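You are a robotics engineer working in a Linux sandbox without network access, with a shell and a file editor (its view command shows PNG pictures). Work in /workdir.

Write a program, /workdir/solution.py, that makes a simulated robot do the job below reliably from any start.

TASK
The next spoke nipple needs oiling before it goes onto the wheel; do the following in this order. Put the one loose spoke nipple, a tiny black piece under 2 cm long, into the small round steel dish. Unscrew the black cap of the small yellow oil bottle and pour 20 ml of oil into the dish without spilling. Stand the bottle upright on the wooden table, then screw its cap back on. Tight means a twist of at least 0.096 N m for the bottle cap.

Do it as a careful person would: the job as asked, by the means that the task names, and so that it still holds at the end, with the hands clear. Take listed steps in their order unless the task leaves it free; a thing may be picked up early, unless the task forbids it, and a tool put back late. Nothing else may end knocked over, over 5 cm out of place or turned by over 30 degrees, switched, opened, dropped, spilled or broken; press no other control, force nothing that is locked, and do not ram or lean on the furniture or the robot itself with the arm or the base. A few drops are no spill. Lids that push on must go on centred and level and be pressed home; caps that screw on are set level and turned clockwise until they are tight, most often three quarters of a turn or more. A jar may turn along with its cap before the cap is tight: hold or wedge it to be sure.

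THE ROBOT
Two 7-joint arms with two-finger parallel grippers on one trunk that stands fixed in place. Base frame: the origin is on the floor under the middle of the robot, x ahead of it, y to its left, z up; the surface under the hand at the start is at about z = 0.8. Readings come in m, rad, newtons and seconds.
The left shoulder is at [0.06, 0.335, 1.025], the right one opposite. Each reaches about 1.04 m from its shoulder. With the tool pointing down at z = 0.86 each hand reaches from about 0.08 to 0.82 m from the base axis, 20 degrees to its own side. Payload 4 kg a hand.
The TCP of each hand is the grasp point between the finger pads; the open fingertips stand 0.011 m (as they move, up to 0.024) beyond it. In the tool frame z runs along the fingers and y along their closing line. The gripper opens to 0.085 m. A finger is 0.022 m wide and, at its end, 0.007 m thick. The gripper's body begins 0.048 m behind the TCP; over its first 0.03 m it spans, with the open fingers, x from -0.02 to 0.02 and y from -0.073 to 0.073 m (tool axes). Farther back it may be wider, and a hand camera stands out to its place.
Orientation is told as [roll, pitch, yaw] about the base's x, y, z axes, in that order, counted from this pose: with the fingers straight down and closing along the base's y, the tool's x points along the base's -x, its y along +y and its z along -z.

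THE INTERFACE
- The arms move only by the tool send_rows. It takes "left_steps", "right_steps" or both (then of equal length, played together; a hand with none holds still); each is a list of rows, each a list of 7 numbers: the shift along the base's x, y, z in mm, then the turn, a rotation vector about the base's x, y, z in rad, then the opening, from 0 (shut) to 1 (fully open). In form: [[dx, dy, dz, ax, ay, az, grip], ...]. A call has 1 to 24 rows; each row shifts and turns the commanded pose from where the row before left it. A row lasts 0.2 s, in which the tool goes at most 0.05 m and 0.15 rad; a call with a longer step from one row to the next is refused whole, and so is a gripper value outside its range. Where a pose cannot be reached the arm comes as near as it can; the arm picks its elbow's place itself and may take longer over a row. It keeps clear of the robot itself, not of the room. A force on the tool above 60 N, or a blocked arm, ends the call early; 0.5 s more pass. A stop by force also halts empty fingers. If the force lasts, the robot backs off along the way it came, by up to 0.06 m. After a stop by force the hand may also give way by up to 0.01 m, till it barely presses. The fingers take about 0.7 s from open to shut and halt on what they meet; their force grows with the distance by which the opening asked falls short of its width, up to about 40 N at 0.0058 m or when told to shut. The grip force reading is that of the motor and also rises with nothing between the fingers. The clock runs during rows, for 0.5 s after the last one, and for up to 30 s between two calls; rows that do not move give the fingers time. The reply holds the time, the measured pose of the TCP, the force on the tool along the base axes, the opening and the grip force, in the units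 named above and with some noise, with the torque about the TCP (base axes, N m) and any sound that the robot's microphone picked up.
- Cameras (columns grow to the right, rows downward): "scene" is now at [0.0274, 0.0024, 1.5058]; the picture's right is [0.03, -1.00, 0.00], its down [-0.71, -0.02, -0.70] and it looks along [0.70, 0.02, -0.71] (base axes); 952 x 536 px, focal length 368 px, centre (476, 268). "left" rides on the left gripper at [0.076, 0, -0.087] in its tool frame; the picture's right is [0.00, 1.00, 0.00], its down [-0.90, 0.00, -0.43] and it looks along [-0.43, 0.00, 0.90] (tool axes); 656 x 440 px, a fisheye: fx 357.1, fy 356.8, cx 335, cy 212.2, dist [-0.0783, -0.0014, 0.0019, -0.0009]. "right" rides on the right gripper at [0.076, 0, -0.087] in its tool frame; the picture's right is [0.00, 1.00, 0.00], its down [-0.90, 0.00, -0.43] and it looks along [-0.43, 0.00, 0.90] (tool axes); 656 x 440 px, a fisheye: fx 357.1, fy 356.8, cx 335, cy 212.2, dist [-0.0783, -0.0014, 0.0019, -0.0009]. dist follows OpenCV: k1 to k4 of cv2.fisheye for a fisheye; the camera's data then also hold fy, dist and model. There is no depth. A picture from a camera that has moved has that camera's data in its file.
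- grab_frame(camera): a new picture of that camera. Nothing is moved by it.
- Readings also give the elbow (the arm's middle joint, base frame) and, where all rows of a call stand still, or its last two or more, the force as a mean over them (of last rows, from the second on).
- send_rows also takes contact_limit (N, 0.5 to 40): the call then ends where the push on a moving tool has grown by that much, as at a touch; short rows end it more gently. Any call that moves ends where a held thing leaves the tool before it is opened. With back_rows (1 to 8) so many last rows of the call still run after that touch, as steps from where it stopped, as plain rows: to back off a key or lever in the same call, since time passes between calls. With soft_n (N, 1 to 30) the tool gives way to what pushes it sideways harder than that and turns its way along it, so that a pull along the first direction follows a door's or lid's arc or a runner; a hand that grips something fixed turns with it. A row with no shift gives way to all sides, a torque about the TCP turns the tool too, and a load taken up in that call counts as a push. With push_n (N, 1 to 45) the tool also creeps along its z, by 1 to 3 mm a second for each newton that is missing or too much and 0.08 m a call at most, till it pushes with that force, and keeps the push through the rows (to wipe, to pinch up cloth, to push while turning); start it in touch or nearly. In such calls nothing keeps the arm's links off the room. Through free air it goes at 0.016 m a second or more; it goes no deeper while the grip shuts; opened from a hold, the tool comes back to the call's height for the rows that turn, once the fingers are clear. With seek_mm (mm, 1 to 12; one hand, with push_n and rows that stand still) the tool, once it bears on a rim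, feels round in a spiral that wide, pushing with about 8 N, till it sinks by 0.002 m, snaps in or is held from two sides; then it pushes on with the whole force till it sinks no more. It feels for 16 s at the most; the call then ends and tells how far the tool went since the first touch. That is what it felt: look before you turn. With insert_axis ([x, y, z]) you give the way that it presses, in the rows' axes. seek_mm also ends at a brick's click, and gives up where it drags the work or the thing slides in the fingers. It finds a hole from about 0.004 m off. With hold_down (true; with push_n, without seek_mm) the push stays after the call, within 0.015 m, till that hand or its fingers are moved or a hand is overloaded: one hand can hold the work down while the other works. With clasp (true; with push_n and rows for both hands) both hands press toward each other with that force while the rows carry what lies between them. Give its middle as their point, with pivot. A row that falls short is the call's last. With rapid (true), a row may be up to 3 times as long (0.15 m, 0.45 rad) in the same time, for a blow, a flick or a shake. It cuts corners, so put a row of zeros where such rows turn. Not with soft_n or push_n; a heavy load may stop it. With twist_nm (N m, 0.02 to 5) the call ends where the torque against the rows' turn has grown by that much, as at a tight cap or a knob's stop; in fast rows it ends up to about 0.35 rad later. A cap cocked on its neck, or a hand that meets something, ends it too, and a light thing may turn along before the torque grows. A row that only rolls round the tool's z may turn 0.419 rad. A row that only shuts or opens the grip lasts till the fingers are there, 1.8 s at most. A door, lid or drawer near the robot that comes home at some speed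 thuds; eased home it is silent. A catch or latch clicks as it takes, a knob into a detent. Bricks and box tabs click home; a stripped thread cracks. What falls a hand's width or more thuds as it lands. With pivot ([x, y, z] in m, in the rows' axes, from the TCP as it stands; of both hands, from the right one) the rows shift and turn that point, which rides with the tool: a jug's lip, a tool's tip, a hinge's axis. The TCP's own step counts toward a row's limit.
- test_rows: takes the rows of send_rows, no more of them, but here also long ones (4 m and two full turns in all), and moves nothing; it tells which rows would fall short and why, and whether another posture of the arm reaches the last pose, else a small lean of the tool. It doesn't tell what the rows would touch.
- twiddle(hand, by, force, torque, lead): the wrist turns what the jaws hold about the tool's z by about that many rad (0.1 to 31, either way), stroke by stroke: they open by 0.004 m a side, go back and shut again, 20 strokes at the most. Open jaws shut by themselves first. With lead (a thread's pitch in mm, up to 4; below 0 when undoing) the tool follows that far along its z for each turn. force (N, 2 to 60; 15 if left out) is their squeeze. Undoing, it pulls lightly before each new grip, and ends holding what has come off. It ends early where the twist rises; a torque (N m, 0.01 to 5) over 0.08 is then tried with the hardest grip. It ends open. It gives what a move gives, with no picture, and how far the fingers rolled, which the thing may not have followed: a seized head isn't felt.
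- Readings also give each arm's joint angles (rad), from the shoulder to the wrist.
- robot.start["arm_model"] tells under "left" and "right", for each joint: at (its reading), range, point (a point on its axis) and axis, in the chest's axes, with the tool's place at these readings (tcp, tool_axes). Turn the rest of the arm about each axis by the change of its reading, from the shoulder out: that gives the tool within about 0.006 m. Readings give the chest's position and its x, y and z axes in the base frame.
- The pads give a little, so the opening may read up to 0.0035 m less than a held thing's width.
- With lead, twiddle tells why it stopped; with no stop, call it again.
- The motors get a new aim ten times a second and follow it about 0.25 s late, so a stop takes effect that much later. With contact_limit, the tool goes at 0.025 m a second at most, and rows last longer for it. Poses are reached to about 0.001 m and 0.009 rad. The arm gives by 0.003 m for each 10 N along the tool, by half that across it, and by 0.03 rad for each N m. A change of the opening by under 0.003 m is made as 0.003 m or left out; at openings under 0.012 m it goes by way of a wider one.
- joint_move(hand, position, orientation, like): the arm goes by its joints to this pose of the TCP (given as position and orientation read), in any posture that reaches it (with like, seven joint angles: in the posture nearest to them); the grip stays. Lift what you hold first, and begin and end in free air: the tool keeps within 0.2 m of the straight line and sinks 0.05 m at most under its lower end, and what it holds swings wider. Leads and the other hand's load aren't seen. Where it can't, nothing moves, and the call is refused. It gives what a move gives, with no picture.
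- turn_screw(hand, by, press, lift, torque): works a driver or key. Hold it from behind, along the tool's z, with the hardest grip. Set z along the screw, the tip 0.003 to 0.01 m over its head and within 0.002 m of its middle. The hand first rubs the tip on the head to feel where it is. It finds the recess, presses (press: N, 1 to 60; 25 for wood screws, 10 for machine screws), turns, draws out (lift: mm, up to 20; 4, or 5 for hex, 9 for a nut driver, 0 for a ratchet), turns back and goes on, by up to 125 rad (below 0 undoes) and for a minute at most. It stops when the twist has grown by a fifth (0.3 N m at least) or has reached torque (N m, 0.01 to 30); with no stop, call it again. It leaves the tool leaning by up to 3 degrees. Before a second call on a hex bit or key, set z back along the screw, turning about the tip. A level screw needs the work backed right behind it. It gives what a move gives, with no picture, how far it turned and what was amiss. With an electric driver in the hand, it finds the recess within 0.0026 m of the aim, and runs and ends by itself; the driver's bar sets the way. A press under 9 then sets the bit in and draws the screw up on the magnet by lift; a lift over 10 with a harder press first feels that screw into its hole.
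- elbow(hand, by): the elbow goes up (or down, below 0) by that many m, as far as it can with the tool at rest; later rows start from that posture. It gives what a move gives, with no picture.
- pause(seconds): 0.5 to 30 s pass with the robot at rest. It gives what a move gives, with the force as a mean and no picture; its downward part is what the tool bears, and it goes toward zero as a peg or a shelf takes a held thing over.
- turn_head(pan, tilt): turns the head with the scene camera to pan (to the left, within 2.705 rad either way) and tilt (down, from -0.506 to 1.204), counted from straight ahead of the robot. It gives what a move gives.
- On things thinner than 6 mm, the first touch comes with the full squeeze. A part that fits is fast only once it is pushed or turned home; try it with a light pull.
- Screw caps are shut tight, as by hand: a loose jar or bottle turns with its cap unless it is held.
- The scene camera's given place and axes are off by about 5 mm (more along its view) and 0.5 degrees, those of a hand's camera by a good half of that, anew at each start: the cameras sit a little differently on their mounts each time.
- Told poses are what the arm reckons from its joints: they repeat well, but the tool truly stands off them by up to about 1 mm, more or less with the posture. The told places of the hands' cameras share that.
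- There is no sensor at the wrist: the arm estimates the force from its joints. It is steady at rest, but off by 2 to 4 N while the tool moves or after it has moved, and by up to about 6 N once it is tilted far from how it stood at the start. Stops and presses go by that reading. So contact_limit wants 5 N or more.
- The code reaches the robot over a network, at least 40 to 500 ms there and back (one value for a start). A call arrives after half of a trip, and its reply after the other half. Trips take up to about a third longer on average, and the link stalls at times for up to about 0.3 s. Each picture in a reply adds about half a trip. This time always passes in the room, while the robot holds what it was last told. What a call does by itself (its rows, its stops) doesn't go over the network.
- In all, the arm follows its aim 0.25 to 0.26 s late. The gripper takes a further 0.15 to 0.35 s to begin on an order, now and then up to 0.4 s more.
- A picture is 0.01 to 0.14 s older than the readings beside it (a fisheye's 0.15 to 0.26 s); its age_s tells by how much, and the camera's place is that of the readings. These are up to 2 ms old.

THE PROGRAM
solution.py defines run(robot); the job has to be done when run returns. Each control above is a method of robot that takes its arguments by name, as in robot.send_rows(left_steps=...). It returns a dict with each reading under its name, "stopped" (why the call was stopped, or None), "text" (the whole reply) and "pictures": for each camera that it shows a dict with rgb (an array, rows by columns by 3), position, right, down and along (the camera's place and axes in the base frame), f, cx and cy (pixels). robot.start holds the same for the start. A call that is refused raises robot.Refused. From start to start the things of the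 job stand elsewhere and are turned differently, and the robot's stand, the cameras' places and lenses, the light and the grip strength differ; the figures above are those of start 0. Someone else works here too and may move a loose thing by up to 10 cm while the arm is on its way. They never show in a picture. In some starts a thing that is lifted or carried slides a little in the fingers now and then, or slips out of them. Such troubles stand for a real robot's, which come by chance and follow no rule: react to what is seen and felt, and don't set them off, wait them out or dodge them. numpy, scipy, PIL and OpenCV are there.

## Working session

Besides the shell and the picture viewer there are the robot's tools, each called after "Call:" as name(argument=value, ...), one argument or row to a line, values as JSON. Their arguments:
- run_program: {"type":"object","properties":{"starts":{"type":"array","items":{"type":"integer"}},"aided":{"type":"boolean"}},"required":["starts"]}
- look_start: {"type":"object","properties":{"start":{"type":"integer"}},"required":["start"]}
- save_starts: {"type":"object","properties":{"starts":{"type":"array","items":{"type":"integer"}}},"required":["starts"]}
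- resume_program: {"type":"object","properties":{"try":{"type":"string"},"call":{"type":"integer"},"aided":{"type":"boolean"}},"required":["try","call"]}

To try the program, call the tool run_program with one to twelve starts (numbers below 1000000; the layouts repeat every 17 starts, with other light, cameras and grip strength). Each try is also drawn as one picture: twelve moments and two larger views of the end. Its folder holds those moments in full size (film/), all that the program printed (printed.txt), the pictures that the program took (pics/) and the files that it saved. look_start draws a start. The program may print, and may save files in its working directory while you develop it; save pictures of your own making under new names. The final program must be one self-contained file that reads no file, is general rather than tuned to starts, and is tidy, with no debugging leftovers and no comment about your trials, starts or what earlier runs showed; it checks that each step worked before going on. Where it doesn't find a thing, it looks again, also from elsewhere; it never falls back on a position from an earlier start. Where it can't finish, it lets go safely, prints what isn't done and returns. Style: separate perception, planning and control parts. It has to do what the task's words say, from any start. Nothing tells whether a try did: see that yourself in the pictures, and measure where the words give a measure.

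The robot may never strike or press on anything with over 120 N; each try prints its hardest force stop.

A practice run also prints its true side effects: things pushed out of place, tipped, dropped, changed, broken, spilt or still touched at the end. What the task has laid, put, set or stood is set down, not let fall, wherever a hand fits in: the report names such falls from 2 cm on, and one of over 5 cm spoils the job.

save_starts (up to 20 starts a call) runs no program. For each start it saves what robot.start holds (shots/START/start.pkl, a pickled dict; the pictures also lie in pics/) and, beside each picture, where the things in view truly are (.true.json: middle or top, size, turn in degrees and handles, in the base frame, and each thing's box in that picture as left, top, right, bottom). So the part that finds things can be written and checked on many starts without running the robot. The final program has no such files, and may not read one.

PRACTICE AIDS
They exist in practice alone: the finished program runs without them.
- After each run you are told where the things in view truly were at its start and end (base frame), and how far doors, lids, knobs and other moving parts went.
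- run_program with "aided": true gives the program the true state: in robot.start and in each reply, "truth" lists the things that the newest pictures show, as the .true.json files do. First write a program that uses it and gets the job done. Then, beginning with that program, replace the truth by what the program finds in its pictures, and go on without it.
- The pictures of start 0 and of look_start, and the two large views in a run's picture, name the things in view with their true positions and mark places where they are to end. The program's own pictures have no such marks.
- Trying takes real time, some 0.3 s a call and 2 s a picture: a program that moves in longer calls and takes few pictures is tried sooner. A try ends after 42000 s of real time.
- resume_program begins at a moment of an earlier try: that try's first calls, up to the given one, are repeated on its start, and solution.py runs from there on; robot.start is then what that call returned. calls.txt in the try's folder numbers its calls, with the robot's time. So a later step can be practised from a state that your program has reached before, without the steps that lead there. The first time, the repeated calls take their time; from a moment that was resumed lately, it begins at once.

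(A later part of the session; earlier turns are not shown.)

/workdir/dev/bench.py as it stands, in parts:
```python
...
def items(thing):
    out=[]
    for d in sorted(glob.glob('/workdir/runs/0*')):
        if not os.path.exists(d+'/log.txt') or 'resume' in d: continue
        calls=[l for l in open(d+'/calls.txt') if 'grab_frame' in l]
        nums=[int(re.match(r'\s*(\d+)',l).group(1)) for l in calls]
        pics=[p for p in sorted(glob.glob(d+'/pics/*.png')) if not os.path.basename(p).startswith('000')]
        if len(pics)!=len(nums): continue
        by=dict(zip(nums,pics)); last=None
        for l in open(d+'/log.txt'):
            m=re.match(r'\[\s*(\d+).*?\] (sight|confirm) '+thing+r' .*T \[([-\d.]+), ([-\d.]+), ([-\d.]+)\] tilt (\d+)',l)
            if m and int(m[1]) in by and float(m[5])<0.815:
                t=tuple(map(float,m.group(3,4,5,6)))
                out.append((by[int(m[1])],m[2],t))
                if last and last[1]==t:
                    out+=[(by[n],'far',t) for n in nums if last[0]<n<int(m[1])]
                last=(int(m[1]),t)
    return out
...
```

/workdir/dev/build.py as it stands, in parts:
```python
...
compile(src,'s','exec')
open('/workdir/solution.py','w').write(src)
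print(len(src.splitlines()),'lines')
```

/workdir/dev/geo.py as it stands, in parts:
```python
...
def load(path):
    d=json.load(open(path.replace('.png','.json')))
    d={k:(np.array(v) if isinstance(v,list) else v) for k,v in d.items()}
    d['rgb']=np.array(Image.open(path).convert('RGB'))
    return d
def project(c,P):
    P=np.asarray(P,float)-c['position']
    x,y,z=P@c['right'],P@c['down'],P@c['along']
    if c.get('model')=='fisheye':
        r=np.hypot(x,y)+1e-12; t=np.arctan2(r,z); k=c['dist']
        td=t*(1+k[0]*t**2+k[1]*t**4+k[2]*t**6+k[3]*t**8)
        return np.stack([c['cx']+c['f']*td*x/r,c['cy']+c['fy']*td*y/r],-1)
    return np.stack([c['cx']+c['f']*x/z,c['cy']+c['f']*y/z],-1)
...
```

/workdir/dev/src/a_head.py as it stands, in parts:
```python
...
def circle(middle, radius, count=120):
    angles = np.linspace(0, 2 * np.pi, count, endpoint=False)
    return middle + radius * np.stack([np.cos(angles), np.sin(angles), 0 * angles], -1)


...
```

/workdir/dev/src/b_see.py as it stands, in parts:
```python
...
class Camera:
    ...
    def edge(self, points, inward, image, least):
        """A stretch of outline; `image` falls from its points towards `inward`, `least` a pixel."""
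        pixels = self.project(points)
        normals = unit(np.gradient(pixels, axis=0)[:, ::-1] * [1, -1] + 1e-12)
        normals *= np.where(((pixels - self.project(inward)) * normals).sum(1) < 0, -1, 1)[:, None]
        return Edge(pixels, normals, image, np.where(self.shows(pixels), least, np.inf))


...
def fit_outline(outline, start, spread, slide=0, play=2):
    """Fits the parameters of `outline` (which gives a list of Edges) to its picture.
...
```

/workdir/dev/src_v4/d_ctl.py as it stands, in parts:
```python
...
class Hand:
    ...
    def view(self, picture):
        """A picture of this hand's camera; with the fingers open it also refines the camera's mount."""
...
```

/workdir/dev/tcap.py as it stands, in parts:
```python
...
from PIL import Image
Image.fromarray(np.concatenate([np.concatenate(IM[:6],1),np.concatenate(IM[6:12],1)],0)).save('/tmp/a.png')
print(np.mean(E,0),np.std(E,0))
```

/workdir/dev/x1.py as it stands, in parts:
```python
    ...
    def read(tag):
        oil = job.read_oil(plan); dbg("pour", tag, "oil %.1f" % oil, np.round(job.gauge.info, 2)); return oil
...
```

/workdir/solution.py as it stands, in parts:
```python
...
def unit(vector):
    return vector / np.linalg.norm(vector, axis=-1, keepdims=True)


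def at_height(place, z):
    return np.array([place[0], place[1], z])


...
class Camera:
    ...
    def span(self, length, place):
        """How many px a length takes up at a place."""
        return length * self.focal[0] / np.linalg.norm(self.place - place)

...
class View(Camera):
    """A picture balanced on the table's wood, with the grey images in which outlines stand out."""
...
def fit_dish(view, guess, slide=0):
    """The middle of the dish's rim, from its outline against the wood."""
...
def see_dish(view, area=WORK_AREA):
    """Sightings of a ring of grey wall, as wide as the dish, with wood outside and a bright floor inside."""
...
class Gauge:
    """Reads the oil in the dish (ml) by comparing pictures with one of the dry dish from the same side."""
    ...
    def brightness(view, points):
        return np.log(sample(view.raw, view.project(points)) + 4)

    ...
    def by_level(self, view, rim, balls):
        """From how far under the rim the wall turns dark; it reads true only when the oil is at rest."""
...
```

Call:
run_program(
  starts=[2010,4007,4008,4009,4010,4011],
)

```text
start 2010: the program ran to its end; ended at 250 s after 130 calls; force stops 0; side effects: none; picture: runs/033_start2010/film.png
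truly, at the start (base frame, m): nipple dish middle [0.514, 0.13, 0.811], turned 29.0 degrees; oil bottle middle [0.373, 0.054, 0.846], turned 134.0 degrees; lacing table top [0.69, 0.02, 0.8], turned -90.0 degrees; bottle cap middle [0.373, 0.054, 0.888], turned 134.0 degrees; spoke middle [0.598, 0.094, 0.802], turned 176.0 degrees; spoke middle [0.612, 0.084, 0.802], turned 4.0 degrees; spoke middle [0.639, 0.068, 0.802], turned 4.0 degrees; spoke middle [0.626, 0.085, 0.802], turned 177.0 degrees; spoke middle [0.667, 0.079, 0.802], turned 4.0 degrees; spoke middle [0.654, 0.097, 0.802], turned 5.0 degrees; spoke middle [0.681, 0.086, 0.802], turned 177.0 degrees; spoke middle [0.695, 0.078, 0.802], turned 177.0 degrees; spoke middle [0.71, 0.072, 0.802], turned 178.0 degrees; spoke middle [0.724, 0.074, 0.802], turned 178.0 degrees; spoke middle [0.736, 0.082, 0.802], turned 178.0 degrees
truly, at the end (base frame, m): spoke nipple middle [0.511, 0.13, 0.81], turned -83.0 degrees; nipple dish middle [0.514, 0.13, 0.811], turned 29.0 degrees; oil bottle middle [0.375, 0.053, 0.846], turned 131.0 degrees; lacing table top [0.69, 0.02, 0.8], turned -90.0 degrees; shop rag middle [0.675, 0.502, 0.801], its own corners [[0.571, 0.544, 0.801], [0.572, 0.544, 0.803], [0.771, 0.553, 0.802], [0.77, 0.555, 0.801]], 52% lying open; kitchen scale tare button middle [0.495, -0.674, 0.879], slid to -0.0 (shut 0.0, open 0.002); spoke key middle [0.683, -0.482, 0.804], turned 30.0 degrees; bottle cap middle [0.375, 0.053, 0.889], turned -139.0 degrees
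truly, parts that move: kitchen scale tare button slides from 0 (shut) to 2 (open) mm: -0 at the start, -0 to -0 on the way, -0 at the end
Done, with about 20 ml of oil in the dish.

start 4007: the program ran to its end; ended at 260 s after 147 calls; force stops 0; side effects: none; picture: runs/033_start4007/film.png
truly, at the start (base frame, m): nipple dish middle [0.487, -0.144, 0.811], turned -97.0 degrees; oil bottle middle [0.515, 0.276, 0.846], turned -33.0 degrees; lacing table top [0.69, 0.02, 0.8], turned -90.0 degrees; bottle cap middle [0.515, 0.276, 0.888], turned -33.0 degrees; spoke middle [0.598, 0.094, 0.802], turned 176.0 degrees; spoke middle [0.612, 0.084, 0.802], turned 4.0 degrees; spoke middle [0.639, 0.068, 0.802], turned 4.0 degrees; spoke middle [0.626, 0.085, 0.802], turned 177.0 degrees; spoke middle [0.667, 0.079, 0.802], turned 4.0 degrees; spoke middle [0.654, 0.097, 0.802], turned 5.0 degrees; spoke middle [0.681, 0.086, 0.802], turned 177.0 degrees; spoke middle [0.695, 0.078, 0.802], turned 177.0 degrees
truly, at the end (base frame, m): nipple dish middle [0.463, -0.097, 0.811], turned -97.0 degrees; oil bottle middle [0.46, 0.135, 0.846], turned -44.0 degrees; lacing table top [0.69, 0.02, 0.8], turned -90.0 degrees; bottle cap middle [0.46, 0.135, 0.889], turned 58.0 degrees; shop rag middle [0.675, 0.502, 0.801], its own corners [[0.571, 0.544, 0.801], [0.572, 0.544, 0.803], [0.771, 0.553, 0.802], [0.77, 0.555, 0.801]], 52% lying open; kitchen scale tare button middle [0.495, -0.674, 0.879], slid to -0.0 (shut 0.0, open 0.002); spoke key middle [0.683, -0.482, 0.804], turned 30.0 degrees
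truly, parts that move: kitchen scale tare button slides from 0 (shut) to 2 (open) mm: -0 at the start, -0 to -0 on the way, -0 at the end
Done, with about 21 ml of oil in the dish.

start 4008: the program ran to its end; ended at 296 s after 152 calls; force stops 0; side effects: none; picture: runs/033_start4008/film.png
truly, at the start (base frame, m): nipple dish middle [0.407, 0.104, 0.811], turned 101.0 degrees; oil bottle middle [0.366, 0.286, 0.846], turned 70.0 degrees; lacing table top [0.64, 0.07, 0.8], turned -90.0 degrees; bottle cap middle [0.366, 0.286, 0.888], turned 70.0 degrees; spoke middle [0.548, 0.144, 0.802], turned 176.0 degrees; spoke middle [0.562, 0.134, 0.802], turned 4.0 degrees; spoke middle [0.576, 0.135, 0.802], turned 177.0 degrees; spoke middle [0.589, 0.118, 0.802], turned 4.0 degrees; spoke middle [0.604, 0.147, 0.802], turned 5.0 degrees; spoke middle [0.617, 0.129, 0.802], turned 4.0 degrees; spoke middle [0.631, 0.136, 0.802], turned 177.0 degrees; shop rag middle [0.625, 0.552, 0.801], its own corners [[0.521, 0.594, 0.801], [0.522, 0.594, 0.803], [0.721, 0.603, 0.802], [0.72, 0.606, 0.801]], 52% lying open
truly, at the end (base frame, m): nipple dish middle [0.407, 0.104, 0.811], turned 101.0 degrees; oil bottle middle [0.33, 0.21, 0.846], turned 70.0 degrees; lacing table top [0.64, 0.07, 0.8], turned -90.0 degrees; bottle cap middle [0.33, 0.21, 0.889], turned 162.0 degrees; kitchen scale tare button middle [0.445, -0.624, 0.879], slid to -0.0 (shut 0.0, open 0.002); spoke key middle [0.633, -0.432, 0.804], turned 30.0 degrees; shop rag middle [0.625, 0.552, 0.801], its own corners [[0.521, 0.594, 0.801], [0.522, 0.594, 0.803], [0.721, 0.603, 0.802], [0.72, 0.606, 0.801]], 52% lying open; spoke middle [0.548, 0.144, 0.802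], turned 176.0 degrees; spoke middle [0.562, 0.134, 0.802], turned 4.0 degrees; spoke middle [0.576, 0.135, 0.802], turned 177.0 degrees; spoke middle [0.604, 0.147, 0.802], turned 5.0 degrees; kitchen scale middle [0.5, -0.71, 0.869], turned 180.0 degrees; spoke middle [0.589, 0.118, 0.802], turned 4.0 degrees; spoke middle [0.617, 0.129, 0.802], turned 4.0 degrees; spoke middle [0.631, 0.136, 0.802], turned 177.0 degrees
truly, parts that move: kitchen scale tare button slides from 0 (shut) to 2 (open) mm: -0 at the start, -0 to -0 on the way, -0 at the end
Done, with about 21 ml of oil in the dish.

start 4009: the program ran to its end; ended at 279 s after 149 calls; force stops 0; side effects: none; picture: runs/033_start4009/film.png
truly, at the start (base frame, m): spoke nipple middle [0.507, -0.221, 0.803], turned -91.0 degrees; nipple dish middle [0.374, -0.002, 0.811], turned 47.0 degrees; oil bottle middle [0.338, 0.25, 0.846], turned -88.0 degrees; lacing table top [0.64, -0.03, 0.8], turned -90.0 degrees; bottle cap middle [0.338, 0.25, 0.888], turned -88.0 degrees; shop rag middle [0.625, 0.452, 0.801], its own corners [[0.521, 0.494, 0.801], [0.522, 0.494, 0.803], [0.721, 0.503, 0.802], [0.72, 0.505, 0.801]], 52% lying open; spoke middle [0.548, 0.044, 0.802], turned 176.0 degrees; spoke middle [0.562, 0.034, 0.802], turned 4.0 degrees; spoke middle [0.576, 0.035, 0.802], turned 177.0 degrees; spoke middle [0.604, 0.047, 0.802], turned 5.0 degrees; spoke middle [0.589, 0.018, 0.802], turned 4.0 degrees; spoke middle [0.617, 0.029, 0.802], turned 4.0 degrees; spoke middle [0.631, 0.036, 0.802], turned 177.0 degrees
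truly, at the end (base frame, m): nipple dish middle [0.374, -0.002, 0.811], turned 47.0 degrees; oil bottle middle [0.361, 0.201, 0.846], turned -84.0 degrees; lacing table top [0.64, -0.03, 0.8], turned -90.0 degrees; bottle cap middle [0.361, 0.201, 0.889], turned 11.0 degrees; shop rag middle [0.625, 0.452, 0.801], its own corners [[0.521, 0.494, 0.801], [0.522, 0.494, 0.803], [0.721, 0.503, 0.802], [0.72, 0.505, 0.801]], 52% lying open; spoke key middle [0.633, -0.532, 0.804], turned 30.0 degrees; kitchen scale tare button middle [0.445, -0.724, 0.879], slid to -0.0 (shut 0.0, open 0.002)
truly, parts that move: kitchen scale tare button slides from 0 (shut) to 2 (open) mm: -0 at the start, -0 to -0 on the way, -0 at the end
Done, with about 20 ml of oil in the dish.

start 4010: the program ran to its end; ended at 307 s after 135 calls; force stops 0; side effects: none; picture: runs/033_start4010/film.png
truly, at the start (base frame, m): nipple dish middle [0.422, -0.249, 0.811], turned -97.0 degrees; oil bottle middle [0.487, 0.028, 0.846], turned 81.0 degrees; lacing table top [0.74, -0.03, 0.8], turned -90.0 degrees; bottle cap middle [0.487, 0.028, 0.888], turned 81.0 degrees; spoke middle [0.648, 0.044, 0.802], turned 176.0 degrees; spoke middle [0.662, 0.034, 0.802], turned 4.0 degrees; spoke middle [0.676, 0.035, 0.802], turned 177.0 degrees; spoke middle [0.689, 0.018, 0.802], turned 4.0 degrees; spoke middle [0.704, 0.047, 0.802], turned 5.0 degrees; spoke middle [0.717, 0.029, 0.802], turned 4.0 degrees; spoke middle [0.731, 0.036, 0.802], turned 177.0 degrees; spoke middle [0.745, 0.028, 0.802], turned 177.0 degrees
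truly, at the end (base frame, m): nipple dish middle [0.422, -0.249, 0.811], turned -97.0 degrees; oil bottle middle [0.487, 0.028, 0.846], turned 77.0 degrees; lacing table top [0.74, -0.03, 0.8], turned -90.0 degrees; bottle cap middle [0.487, 0.028, 0.889], turned 168.0 degrees; shop rag middle [0.725, 0.452, 0.801], its own corners [[0.621, 0.494, 0.801], [0.622, 0.494, 0.803], [0.821, 0.503, 0.802], [0.82, 0.506, 0.801]], 52% lying open
truly, parts that move: kitchen scale tare button slides from 0 (shut) to 2 (open) mm: -0 at the start, -0 to -0 on the way, -0 at the end
Done, with about 20 ml of oil in the dish.

start 4011: the program ran to its end; ended at 322 s after 137 calls; force stops 0; side effects: none; picture: runs/033_start4011/film.png
truly, at the start (base frame, m): spoke nipple middle [0.557, -0.221, 0.803], turned -91.0 degrees; nipple dish middle [0.385, 0.112, 0.811], turned -156.0 degrees; oil bottle middle [0.539, -0.089, 0.846], turned 1.0 degrees; lacing table top [0.69, -0.03, 0.8], turned -90.0 degrees; bottle cap middle [0.539, -0.089, 0.888], turned 1.0 degrees; spoke middle [0.598, 0.044, 0.802], turned 176.0 degrees; spoke middle [0.612, 0.034, 0.802], turned 4.0 degrees; spoke middle [0.626, 0.035, 0.802], turned 177.0 degrees; spoke middle [0.639, 0.018, 0.802], turned 4.0 degrees; spoke middle [0.654, 0.047, 0.802], turned 5.0 degrees; spoke middle [0.667, 0.029, 0.802], turned 4.0 degrees; spoke middle [0.681, 0.036, 0.802], turned 177.0 degrees; spoke middle [0.695, 0.028, 0.802], turned 177.0 degrees; spoke middle [0.71, 0.022, 0.802], turned 178.0 degrees; spoke middle [0.724, 0.024, 0.802], turned 178.0 degrees; spoke middle [0.736, 0.032, 0.802], turned 178.0 degrees
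truly, at the end (base frame, m): nipple dish middle [0.385, 0.112, 0.811], turned -156.0 degrees; oil bottle middle [0.54, -0.089, 0.846], turned 2.0 degrees; lacing table top [0.69, -0.03, 0.8], turned -90.0 degrees; bottle cap middle [0.54, -0.089, 0.889], turned 91.0 degrees; shop rag middle [0.675, 0.452, 0.801], its own corners [[0.571, 0.494, 0.801], [0.572, 0.494, 0.803], [0.771, 0.503, 0.802], [0.77, 0.505, 0.801]], 52% lying open; spoke key middle [0.683, -0.532, 0.804], turned 30.0 degrees; kitchen scale tare button middle [0.495, -0.724, 0.879], slid to -0.0 (shut 0.0, open 0.002)
truly, parts that move: kitchen scale tare button slides from 0 (shut) to 2 (open) mm: -0 at the start, -0 to -0 on the way, -0 at the end
Done, with about 20 ml of oil in the dish.
```

```bash
cd /workdir; ls runs | tail -14; ls runs/033_start4007 runs/033_start4007/film runs/033_start4007/pics | head -120; cat runs/033_start4007/calls.txt | cut -c1-110 | sed -n 60,150p; cat dev/chk.py; cat dev/geo.py | head -60
```

```text
028_start93
028_start98
029_start2006
029_start2007
029_start2008
029_start2009
029_start2010
029_start2011
033_start2010
033_start4007
033_start4008
033_start4009
033_start4010
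033_start4011
runs/033_start4007:
calls.txt
film
film.png
pics
printed.txt
solution.py

runs/033_start4007/film:
00_0s.png
01_20s.png
02_31s.png
03_48s.png
04_59s.png
05_110s.png
06_123s.png
07_145s.png
08_162s.png
09_192s.png
10_230s.png
11_260s.png

runs/033_start4007/pics:
000_left.json
000_left.png
000_right.json
000_right.png
000_scene.json
000_scene.png
005_right.json
005_right.png
007_right.json
007_right.png
019_right.json
019_right.png
021_right.json
021_right.png
023_right.json
023_right.png
032_right.json
032_right.png
037_left.json
037_left.png
040_left.json
040_left.png
042_left.json
042_left.png
044_left.json
044_left.png
048_left.json
048_left.png
053_left.json
053_left.png
058_left.json
058_left.png
060_right.json
060_right.png
069_left.json
069_left.png
076_right.json
076_right.png
077_left.json
077_left.png
081_right.json
081_right.png
083_right.json
083_right.png
086_right.json
086_right.png
088_right.json
088_right.png
090_right.json
090_right.png
092_right.json
092_right.png
094_right.json
094_right.png
096_right.json
096_right.png
098_right.json
098_right.png
100_right.json
100_right.png
103_right.json
103_right.png
106_right.json
106_right.png
109_right.json
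109_right.png
112_right.json
112_right.png
118_right.json
118_right.png
124_right.json
124_right.png
131_right.json
131_right.png
137_right.json
137_right.png
143_left.json
143_left.png
147_left.json
147_left.png
152_left.json
152_left.png
156_right.json
156_right.png
167_left.json
167_left.png
60 111.5 s send_rows
61 114.0 s send_rows
62 115.8 s send_rows
63 115.9 s grab_frame
64 116.0 s grab_frame
65 118.1 s send_rows
66 120.9 s send_rows
67 121.0 s grab_frame
68 121.8 s send_rows
69 121.8 s grab_frame
70 122.7 s send_rows
71 122.8 s grab_frame
72 123.6 s send_rows
73 123.7 s grab_frame
74 124.5 s send_rows
75 124.6 s grab_frame
76 125.4 s send_rows
77 125.5 s grab_frame
78 126.3 s send_rows
79 126.4 s grab_frame
80 127.3 s send_rows
81 127.3 s grab_frame
82 128.2 s send_rows
83 128.2 s grab_frame
84 129.1 s send_rows
85 129.2 s grab_frame
86 130.0 s send_rows
87 130.1 s grab_frame
88 130.9 s send_rows
89 132.3 s pause
90 132.3 s grab_frame
91 133.2 s send_rows
92 134.5 s pause
93 134.6 s grab_frame
94 135.4 s send_rows
95 136.8 s pause
96 136.9 s grab_frame
97 140.0 s pause
98 141.4 s send_rows
99 144.9 s pause
100 145.0 s grab_frame
101 148.8 s send_rows
102 153.3 s pause
103 154.7 s send_rows
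104 158.3 s pause
105 158.3 s grab_frame
106 162.0 s send_rows
107 166.6 s pause
108 167.9 s send_rows
109 171.5 s pause
110 171.5 s grab_frame
111 175.0 s send_rows
112 179.6 s pause
113 180.9 s send_rows
114 184.5 s pause
115 184.5 s grab_frame
116 187.0 s send_rows
117 188.6 s send_rows
118 189.3 s send_rows
119 191.9 s send_rows
120 192.0 s grab_frame
121 193.5 s send_rows
122 195.3 s send_rows
123 196.7 s send_rows
124 196.8 s grab_frame
125 197.9 s send_rows
126 198.6 s send_rows
127 199.4 s send_rows
128 201.2 s send_rows
129 201.3 s grab_frame
130 204.6 s send_rows
131 205.8 s send_rows
132 205.8 s grab_frame
133 207.1 s send_rows
134 208.1 s send_rows
135 210.7 s send_rows
136 229.6 s twiddle
137 240.8 s twiddle
138 242.0 s send_rows
139 243.7 s send_rows
140 247.2 s send_rows
141 247.3 s grab_frame
142 248.3 s send_rows
143 249.8 s send_rows
144 251.4 s send_rows
145 253.0 s send_rows
146 256.5 s send_rows
147 259.7 s send_rows
import sys,glob,re,numpy as np
for r in sorted(glob.glob('/workdir/runs/%s*'%sys.argv[1])):
    log=open(r+'/log.txt').read(); o=[r.split('/')[-1]]
    for th in ('nipple','dish','bottle'):
        T=[np.array(eval(x)) for x in re.findall(r'(?:sight|confirm) %s.*T (\[[^]]*\])'%th,log)]
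        d=[np.linalg.norm((a-b)[:2]) for a,b in zip(T,T[1:])]
        if d and max(d)>0.004: o.append('%s MOVED %.0f'%(th,max(d)*1000))
    o.append('cap z '+' '.join(re.findall(r'held cap \[ *\S+ +\S+ +(\d+\.\d)',log)))
    o.append('bot '+' '.join('%.0f,%.0f'%(float(a),float(b)) for a,b in re.findall(r'held bottle \[ *(\S+) +\S+ +([\d.-]+)',log)))
    o.append('sunk '+' '.join('%.0f'%(1000*float(x)) for x in re.findall(r'(?:sunk|sought) (\S+)',log)))
    o.append('tw '+' '.join('%.1f'%float(x) for x in re.findall(r'rolled: (\S+)',log)))
    o.append('proud '+' '.join('%.1f'%(1000*float(x)) for x in re.findall(r'proud (\S+)',log)))
    o+=['oil '+' '.join('%.0f:%s/%s'%(float(a),b,c) for a,b,c in re.findall(r'rest (\S+) oil (\S+) (\S+)',log))] if ' rest ' in log else []
    o.append('n %d'%len(re.findall(r'sight ',log))); o.append('reach %d'%log.count('out of reach'))
    o+=re.findall(r'SETBACK.*',log)[:3]
    print(' | '.join(o))
import numpy as np, json, cv2
from PIL import Image
def load(path):
    d=json.load(open(path.replace('.png','.json')))
    d={k:(np.array(v) if isinstance(v,list) else v) for k,v in d.items()}
    d['rgb']=np.array(Image.open(path).convert('RGB'))
    return d
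def project(c,P):
    P=np.asarray(P,float)-c['position']
    x,y,z=P@c['right'],P@c['down'],P@c['along']
    if c.get('model')=='fisheye':
        r=np.hypot(x,y)+1e-12; t=np.arctan2(r,z); k=c['dist']
        td=t*(1+k[0]*t**2+k[1]*t**4+k[2]*t**6+k[3]*t**8)
        return np.stack([c['cx']+c['f']*td*x/r,c['cy']+c['fy']*td*y/r],-1)
    return np.stack([c['cx']+c['f']*x/z,c['cy']+c['f']*y/z],-1)
def ray(c,uv):
    uv=np.asarray(uv,float)
    x=(uv[...,0]-c['cx'])/c['f']; y=(uv[...,1]-c['cy'])/c.get('fy',c['f'])
    if c.get('model')=='fisheye':
        td=np.hypot(x,y)+1e-12; t=td.copy(); k=c['dist']
        for _ in range(10): t=td/(1+k[0]*t**2+k[1]*t**4+k[2]*t**6+k[3]*t**8)
        s=np.sin(t)/td; v=np.stack([x*s,y*s,np.cos(t)],-1)
    else:
        v=np.stack([x,y,np.ones_like(x)],-1); v/=np.linalg.norm(v,axis=-1,keepdims=True)
    return v@np.array([c['right'],c['down'],c['along']])
def sample(img,uv):
    return cv2.remap(img.astype(np.float32),uv[...,0].astype(np.float32),uv[...,1].astype(np.float32),cv2.INTER_LINEAR)
def ortho(c,ctr,z,half,n):
    g=np.linspace(half,-half,n); X,Y=np.meshgrid(g,g,indexing='ij')
    P=np.stack([ctr[0]+X,ctr[1]+Y,np.full_like(X,z)],-1)
    return sample(c['rgb'],project(c,P))
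def circle(ctr,r,z,n=120):
    a=np.linspace(0,2*np.pi,n,endpoint=False)
    return np.stack([ctr[0]+r*np.cos(a),ctr[1]+r*np.sin(a),np.full(n,z)],-1)
```

View /workdir/runs/033_start4007/film.png

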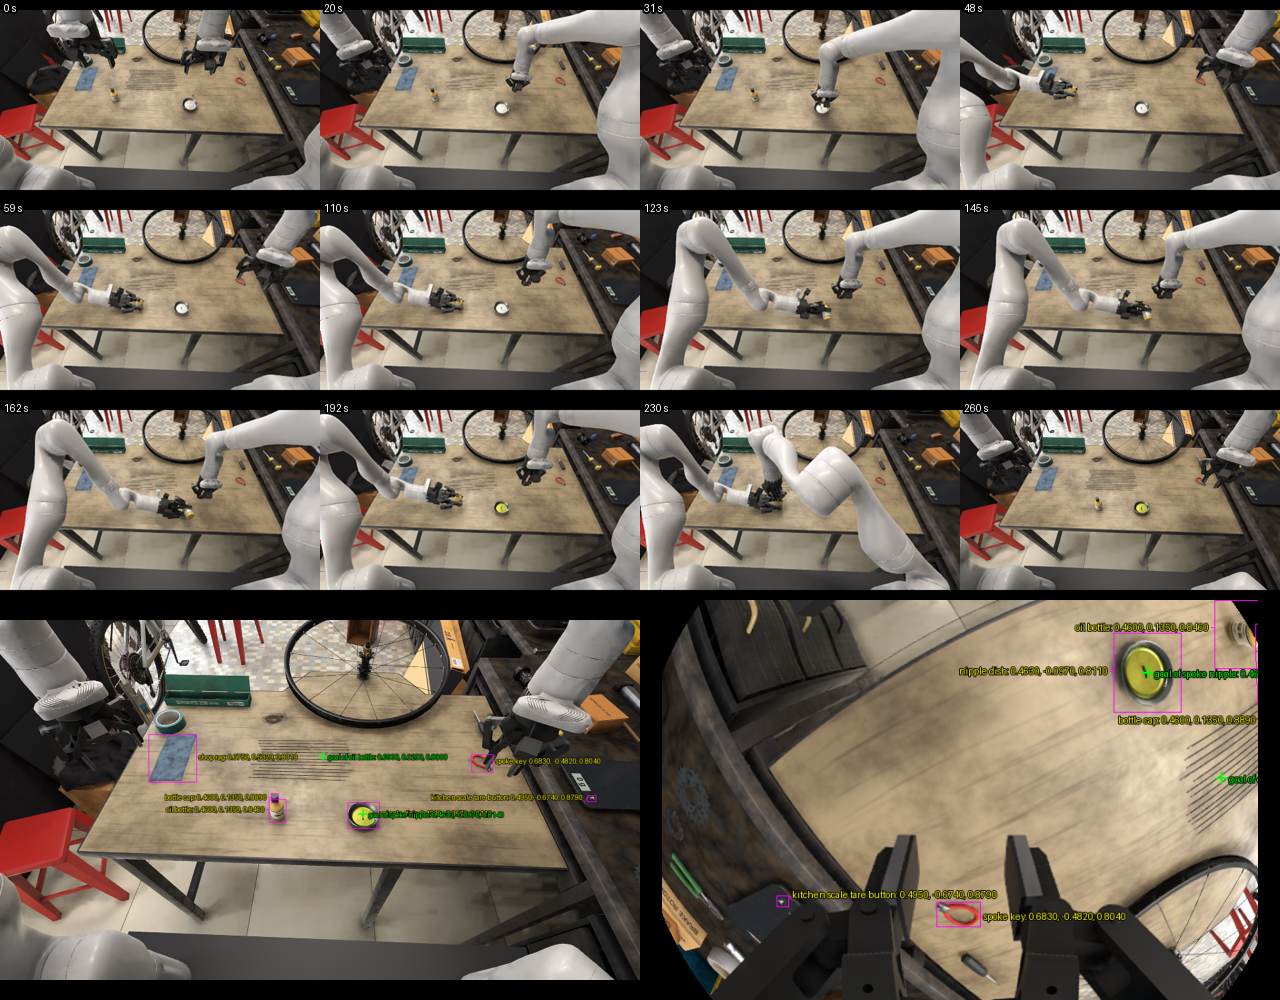

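```bash
cd /workdir/dev; cat > ver.py <<'E'
"""verify final-build runs from their pictures: python3 ver.py 033"""
import sys,glob,re,os,importlib.util,numpy as np,cv2
from PIL import Image, ImageDraw
from geo import load
spec=importlib.util.spec_from_file_location('S','/workdir/solution.py'); S=importlib.util.module_from_spec(spec); spec.loader.exec_module(S)
runs=[r for p in sys.argv[1:] for r in sorted(glob.glob('/workdir/runs/%s*'%p))]
tiles=[]
for r in runs:
    calls=[l.split() for l in open(r+'/calls.txt') if re.match(r'\d+ ',l)]
    grabs=[i for i,c in enumerate(calls) if c[3]=='grab_frame']
    pics=[p for p in sorted(glob.glob(r+'/pics/*.png')) if not os.path.basename(p).startswith('000')]
    if len(pics)!=len(grabs): print(r,'count',len(pics),len(grabs))
    after=[k for k,i in enumerate(grabs) if calls[i-1][3]=='pause']
    if not after: print(r,'no oil'); continue
    last=after[-1]
    # dry picture: last 'right' picture followed directly by a 'left' one, before the first paused one
    dry=max(k for k in range(after[0]) if 'right' in pics[k] and 'left' in pics[k+1] and grabs[k+1]==grabs[k]+1)
    p0=load(r+'/pics/000_right.png')
    vd=S.View(load(pics[dry])); v=S.View(load(pics[last]))
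    d0=S.see_dish(vd)[0].place
    d=S.fit_dish(v,d0,slide=9).place
    g=S.Gauge(vd,d0)
    # mask: keep the half of the dish away from the left hand (as balls round the bottle are unknown here)
    away=S.unit(S.at_height(v.place-d,0))
    loss=(g.dry_floor-g.brightness(v,d+g.FLOOR)); y=loss[:,2]-loss[:,1]
    seq=[]
    for k in after:
        vk=S.View(load(pics[k])); dk=S.fit_dish(vk,d0,slide=9).place
        l=(g.dry_floor-g.brightness(vk,dk+g.FLOOR)); yk=np.percentile(l[:,2]-l[:,1],60)
        seq.append('%.1f/%.1f'%(np.interp(yk,*g.BY_YELLOW),g.by_level(vk,dk,[])))
    print(r.split('/')[-1],'colour/level:',' '.join(seq[-5:]))
    c=v.project(d); h=int(v.span(0.062,d))
    crop=Image.fromarray(v.raw.astype(np.uint8)).crop((int(c[0]-h),int(c[1]-h),int(c[0]+h),int(c[1]+h))).resize((300,300),Image.LANCZOS)
    ImageDraw.Draw(crop).text((3,3),r.split('start')[-1],fill=(255,0,0))
    end=Image.open(sorted(glob.glob(r+'/film/*.png'))[-1]).convert('RGB'); W,H=end.size
    end=end.crop((int(.24*W),int(.30*H),int(.76*W),int(.78*H))).resize((300,156),Image.LANCZOS)
    t=Image.new('RGB',(300,456)); t.paste(crop,(0,0)); t.paste(end,(0,300)); tiles.append(t)
n=min(len(tiles),6 if len(tiles)>8 or len(tiles)<=6 else 4); m=Image.new('RGB',(300*n,456*((len(tiles)+n-1)//n)))
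for i,t in enumerate(tiles): m.paste(t,(300*(i%n),456*(i//n)))
m.save('/tmp/a.png')
E
python3 ver.py 029 033
```

```text
029_start2006 colour/level: 15.5/13.2 16.7/13.6 18.3/14.4 18.9/14.4 21.1/15.2
029_start2007 colour/level: 17.3/18.0 17.7/18.4 18.5/19.2 19.2/19.6 20.5/20.9
029_start2008 colour/level: 12.5/11.6 16.6/1.6 16.8/2.4 19.1/0.0 20.3/11.2
029_start2009 colour/level: 10.6/8.8 13.0/10.4 17.0/8.8 17.2/8.0 18.6/30.1
/workdir/runs/029_start2010 no oil
029_start2011 colour/level: 11.3/1.2 15.1/16.0 16.3/16.4 18.0/18.4 20.6/20.0
033_start2010 colour/level: 11.3/8.8 16.2/17.2 17.1/17.6 17.8/18.0 20.4/20.0
033_start4007 colour/level: 10.8/3.2 15.1/19.2 16.9/20.5 18.6/21.8 21.5/24.6
033_start4008 colour/level: 15.8/14.4 16.3/14.4 19.3/16.4 20.0/17.2 21.4/18.0
033_start4009 colour/level: 16.2/20.9 16.8/22.3 17.8/22.7 18.8/24.1 19.8/25.0
033_start4010 colour/level: 8.7/1.2 11.0/1.6 14.0/16.4 14.7/16.8 19.3/20.0
033_start4011 colour/level: 16.8/21.4 16.9/21.8 18.0/22.7 19.5/24.1 20.3/24.6
```

```bash
cd /workdir/dev; cat bench.py | head -60; cat ../runs/033_start4007/pics/000_right.json; echo; ls ../shots | tr '\n' ' '
```

```text
import glob,re,os,pickle
def items(thing):
    out=[]
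    for d in sorted(glob.glob('/workdir/runs/0*')):
        if not os.path.exists(d+'/log.txt') or 'resume' in d: continue
        calls=[l for l in open(d+'/calls.txt') if 'grab_frame' in l]
        nums=[int(re.match(r'\s*(\d+)',l).group(1)) for l in calls]
        pics=[p for p in sorted(glob.glob(d+'/pics/*.png')) if not os.path.basename(p).startswith('000')]
        if len(pics)!=len(nums): continue
        by=dict(zip(nums,pics)); last=None
        for l in open(d+'/log.txt'):
            m=re.match(r'\[\s*(\d+).*?\] (sight|confirm) '+thing+r' .*T \[([-\d.]+), ([-\d.]+), ([-\d.]+)\] tilt (\d+)',l)
            if m and int(m[1]) in by and float(m[5])<0.815:
                t=tuple(map(float,m.group(3,4,5,6)))
                out.append((by[int(m[1])],m[2],t))
                if last and last[1]==t:
                    out+=[(by[n],'far',t) for n in nums if last[0]<n<int(m[1])]
                last=(int(m[1]),t)
    return out
if __name__=='__main__':
    for t in ('cap','nipple'): print(t,len(items(t)))
{"position": [0.3657, -0.1276, 1.1895], "right": [-0.0012, 1.0, -0.0013], "down": [0.9023, 0.0016, 0.4312], "along": [0.4312, -0.0007, -0.9023], "f": 357.1, "cx": 335.0, "cy": 212.2, "fy": 356.8, "dist": [-0.0783, -0.0014, 0.0019, -0.0009], "model": "fisheye", "age_s": 0.216}
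0 1 10 11 12 13 14 15 16 17 18 19 2 20 2010 21 22 23 24 25 26 27 28 29 3 30 3001 3002 3003 3004 3005 3006 3007 3008 3009 3010 3011 3012 3013 3014 3015 3016 3017 3018 3019 3020 3021 3022 3023 3024 3025 3026 3027 3028 3029 3030 3031 3032 3033 3034 3035 3036 3037 3038 3039 3040 3041 3042 3043 3044 3045 3046 3047 3048 3049 3050 3051 3052 3053 3054 3055 3056 3057 3058 3059 31 32 33 34 35 36 4 41 5 6 7 8 9 
```

View /tmp/a.png

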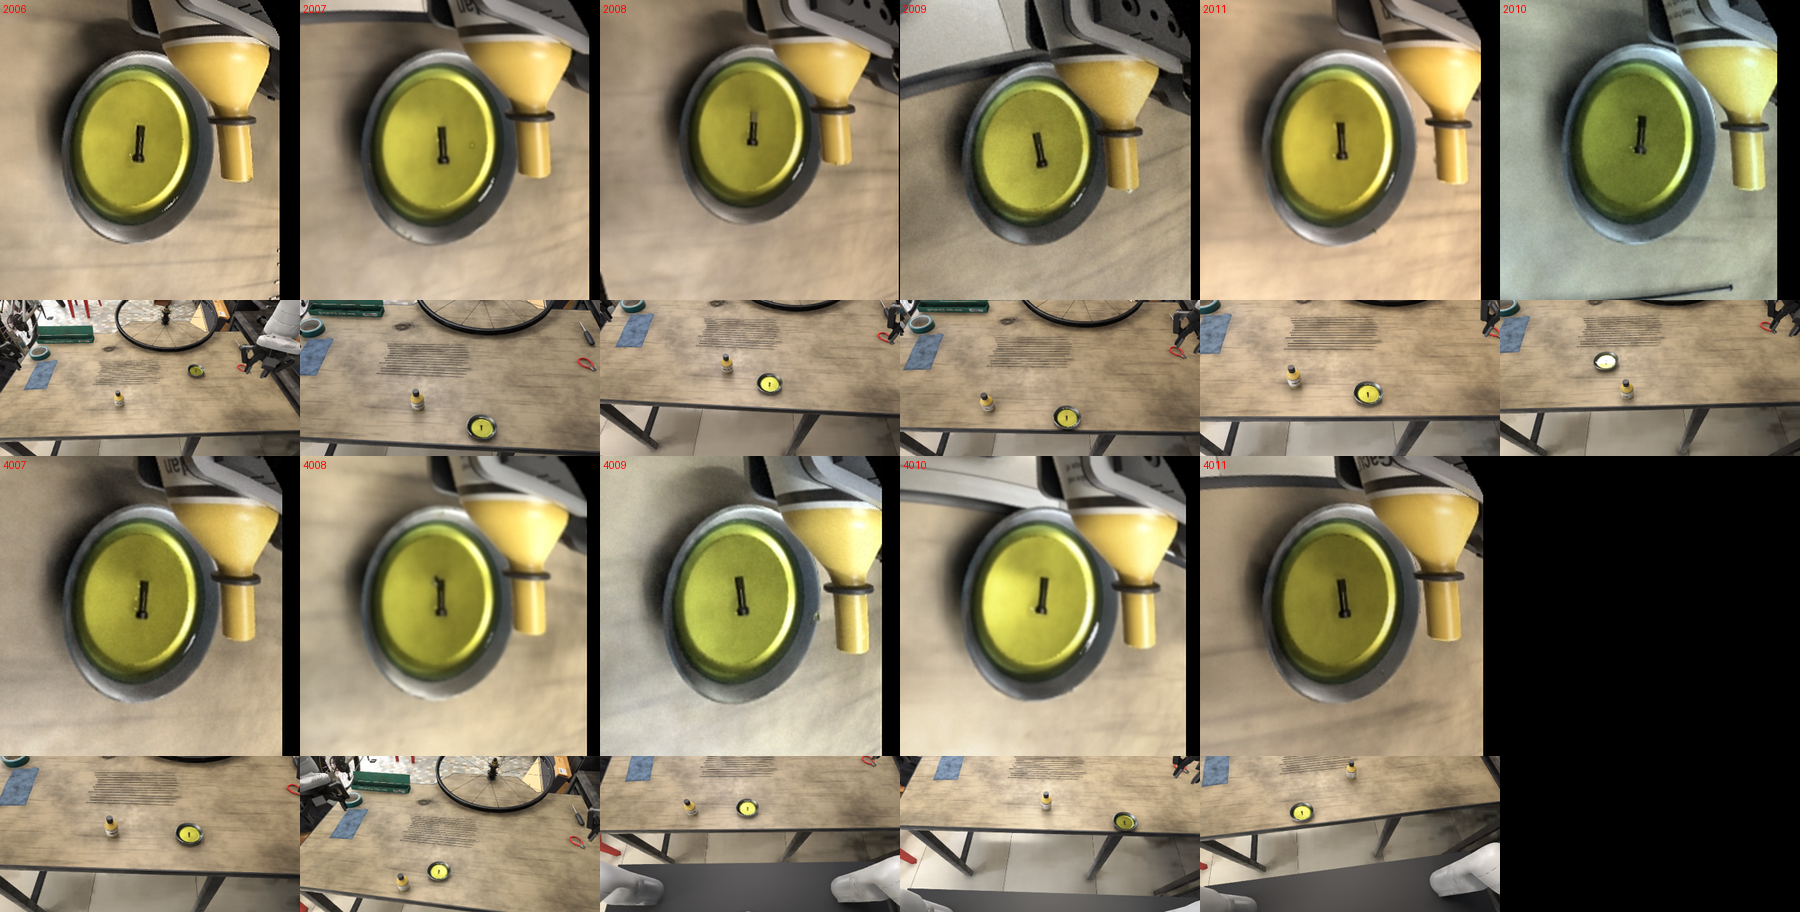

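```bash
cd /workdir/dev; cat > t_.py <<'E'
import pickle,numpy as np,glob
from scipy.spatial.transform import Rotation as R
for s in (0,5,2010,3001,3040,3045):
    d=pickle.load(open('../shots/%d/start.pkl'%s,'rb'))
    A=R.from_euler('xyz',d['right_orientation']).as_matrix()@np.diag([-1,1,-1.])
    p=d['pictures']['right']
    print(s,((p['position']-np.array(d['right_position']))@A).round(4),(np.array(p['along'])@A).round(4),(np.array(p['right'])@A).round(4),p['f'])
E
python3 t_.py
```

```text
0 [ 0.0746  0.0004 -0.0862] [-0.4303  0.      0.9028] [-9.e-04  1.e+00 -5.e-04] 357.1
5 [ 0.0774  0.0015 -0.086 ] [-4.313e-01 -2.000e-04  9.022e-01] [-4.e-04  1.e+00  0.e+00] 357.1
2010 [ 0.0775  0.0007 -0.0858] [-4.314e-01 -4.000e-04  9.021e-01] [5.e-04 1.e+00 7.e-04] 357.1
3001 [ 0.0762 -0.0012 -0.0859] [-4.307e-01 -5.000e-04  9.025e-01] [9.e-04 1.e+00 1.e-03] 357.1
3040 [ 0.0756  0.0014 -0.0833] [-4.314e-01 -7.000e-04  9.022e-01] [-6.e-04  1.e+00  4.e-04] 357.1
3045 [ 0.0748 -0.0001 -0.086 ] [-4.298e-01  8.000e-04  9.029e-01] [ 8.e-04  1.e+00 -5.e-04] 357.1
```

```bash
cd /workdir/dev; python3 - <<'E'
s=open('ver.py').read()
s=s.replace("runs=[r for","def rim(view,guess):\n    o=lambda m:[view.edge(S.circle(m,S.DISH_RADIUS),m,view.warm,0.12)]\n    p=S.fit_outline(o,guess,[0.01,0.01,0.01],9,5)[0]\n    return S.fit_outline(o,p,[0.01,0.01,0.01],0,3)[0]\nruns=[r for")
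s=s.replace("d0=S.see_dish(vd)[0].place","d0=rim(vd,S.see_dish(vd)[0].place)")
s=s.replace("d=S.fit_dish(v,d0,slide=9).place","d=rim(v,d0)").replace("dk=S.fit_dish(vk,d0,slide=9).place","dk=rim(vk,d0)")
s=s.replace("'colour/level:'","'rim z %.4f'%d[2],'colour/level:'")
open('ver.py','w').write(s)
E
python3 ver.py 029 033
```

```text
029_start2006 rim z 0.8157 colour/level: 15.4/17.2 16.6/18.4 18.1/19.6 18.7/20.0 20.9/21.8
029_start2007 rim z 0.8196 colour/level: 17.3/18.4 17.7/18.8 18.4/19.6 19.2/20.0 20.5/21.4
029_start2008 rim z 0.8087 colour/level: 12.4/1.6 16.4/18.0 16.8/18.4 19.3/20.5 20.8/21.8
029_start2009 rim z 0.8103 colour/level: 10.6/1.2 12.9/4.8 17.1/18.4 17.1/19.6 18.6/20.0
/workdir/runs/029_start2010 no oil
029_start2011 rim z 0.8205 colour/level: 11.3/0.8 15.1/16.0 16.3/16.4 18.0/18.4 20.6/20.0
033_start2010 rim z 0.8242 colour/level: 11.3/0.0 16.1/15.6 17.0/16.4 17.8/17.6 20.4/19.2
033_start4007 rim z 0.8241 colour/level: 10.8/0.0 15.1/15.6 16.9/16.8 18.5/19.2 21.6/20.0
033_start4008 rim z 0.8182 colour/level: 15.8/15.6 16.2/16.0 19.3/18.4 19.9/18.8 21.4/20.5
033_start4009 rim z 0.8239 colour/level: 16.2/17.2 16.9/17.2 17.9/18.4 18.9/19.2 19.9/20.0
033_start4010 rim z 0.8211 colour/level: 8.7/6.4 11.1/6.8 14.0/16.4 14.7/16.8 19.3/20.0
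033_start4011 rim z 0.8246 colour/level: 16.8/16.4 17.0/16.4 18.0/17.6 19.5/18.8 20.3/18.4
```

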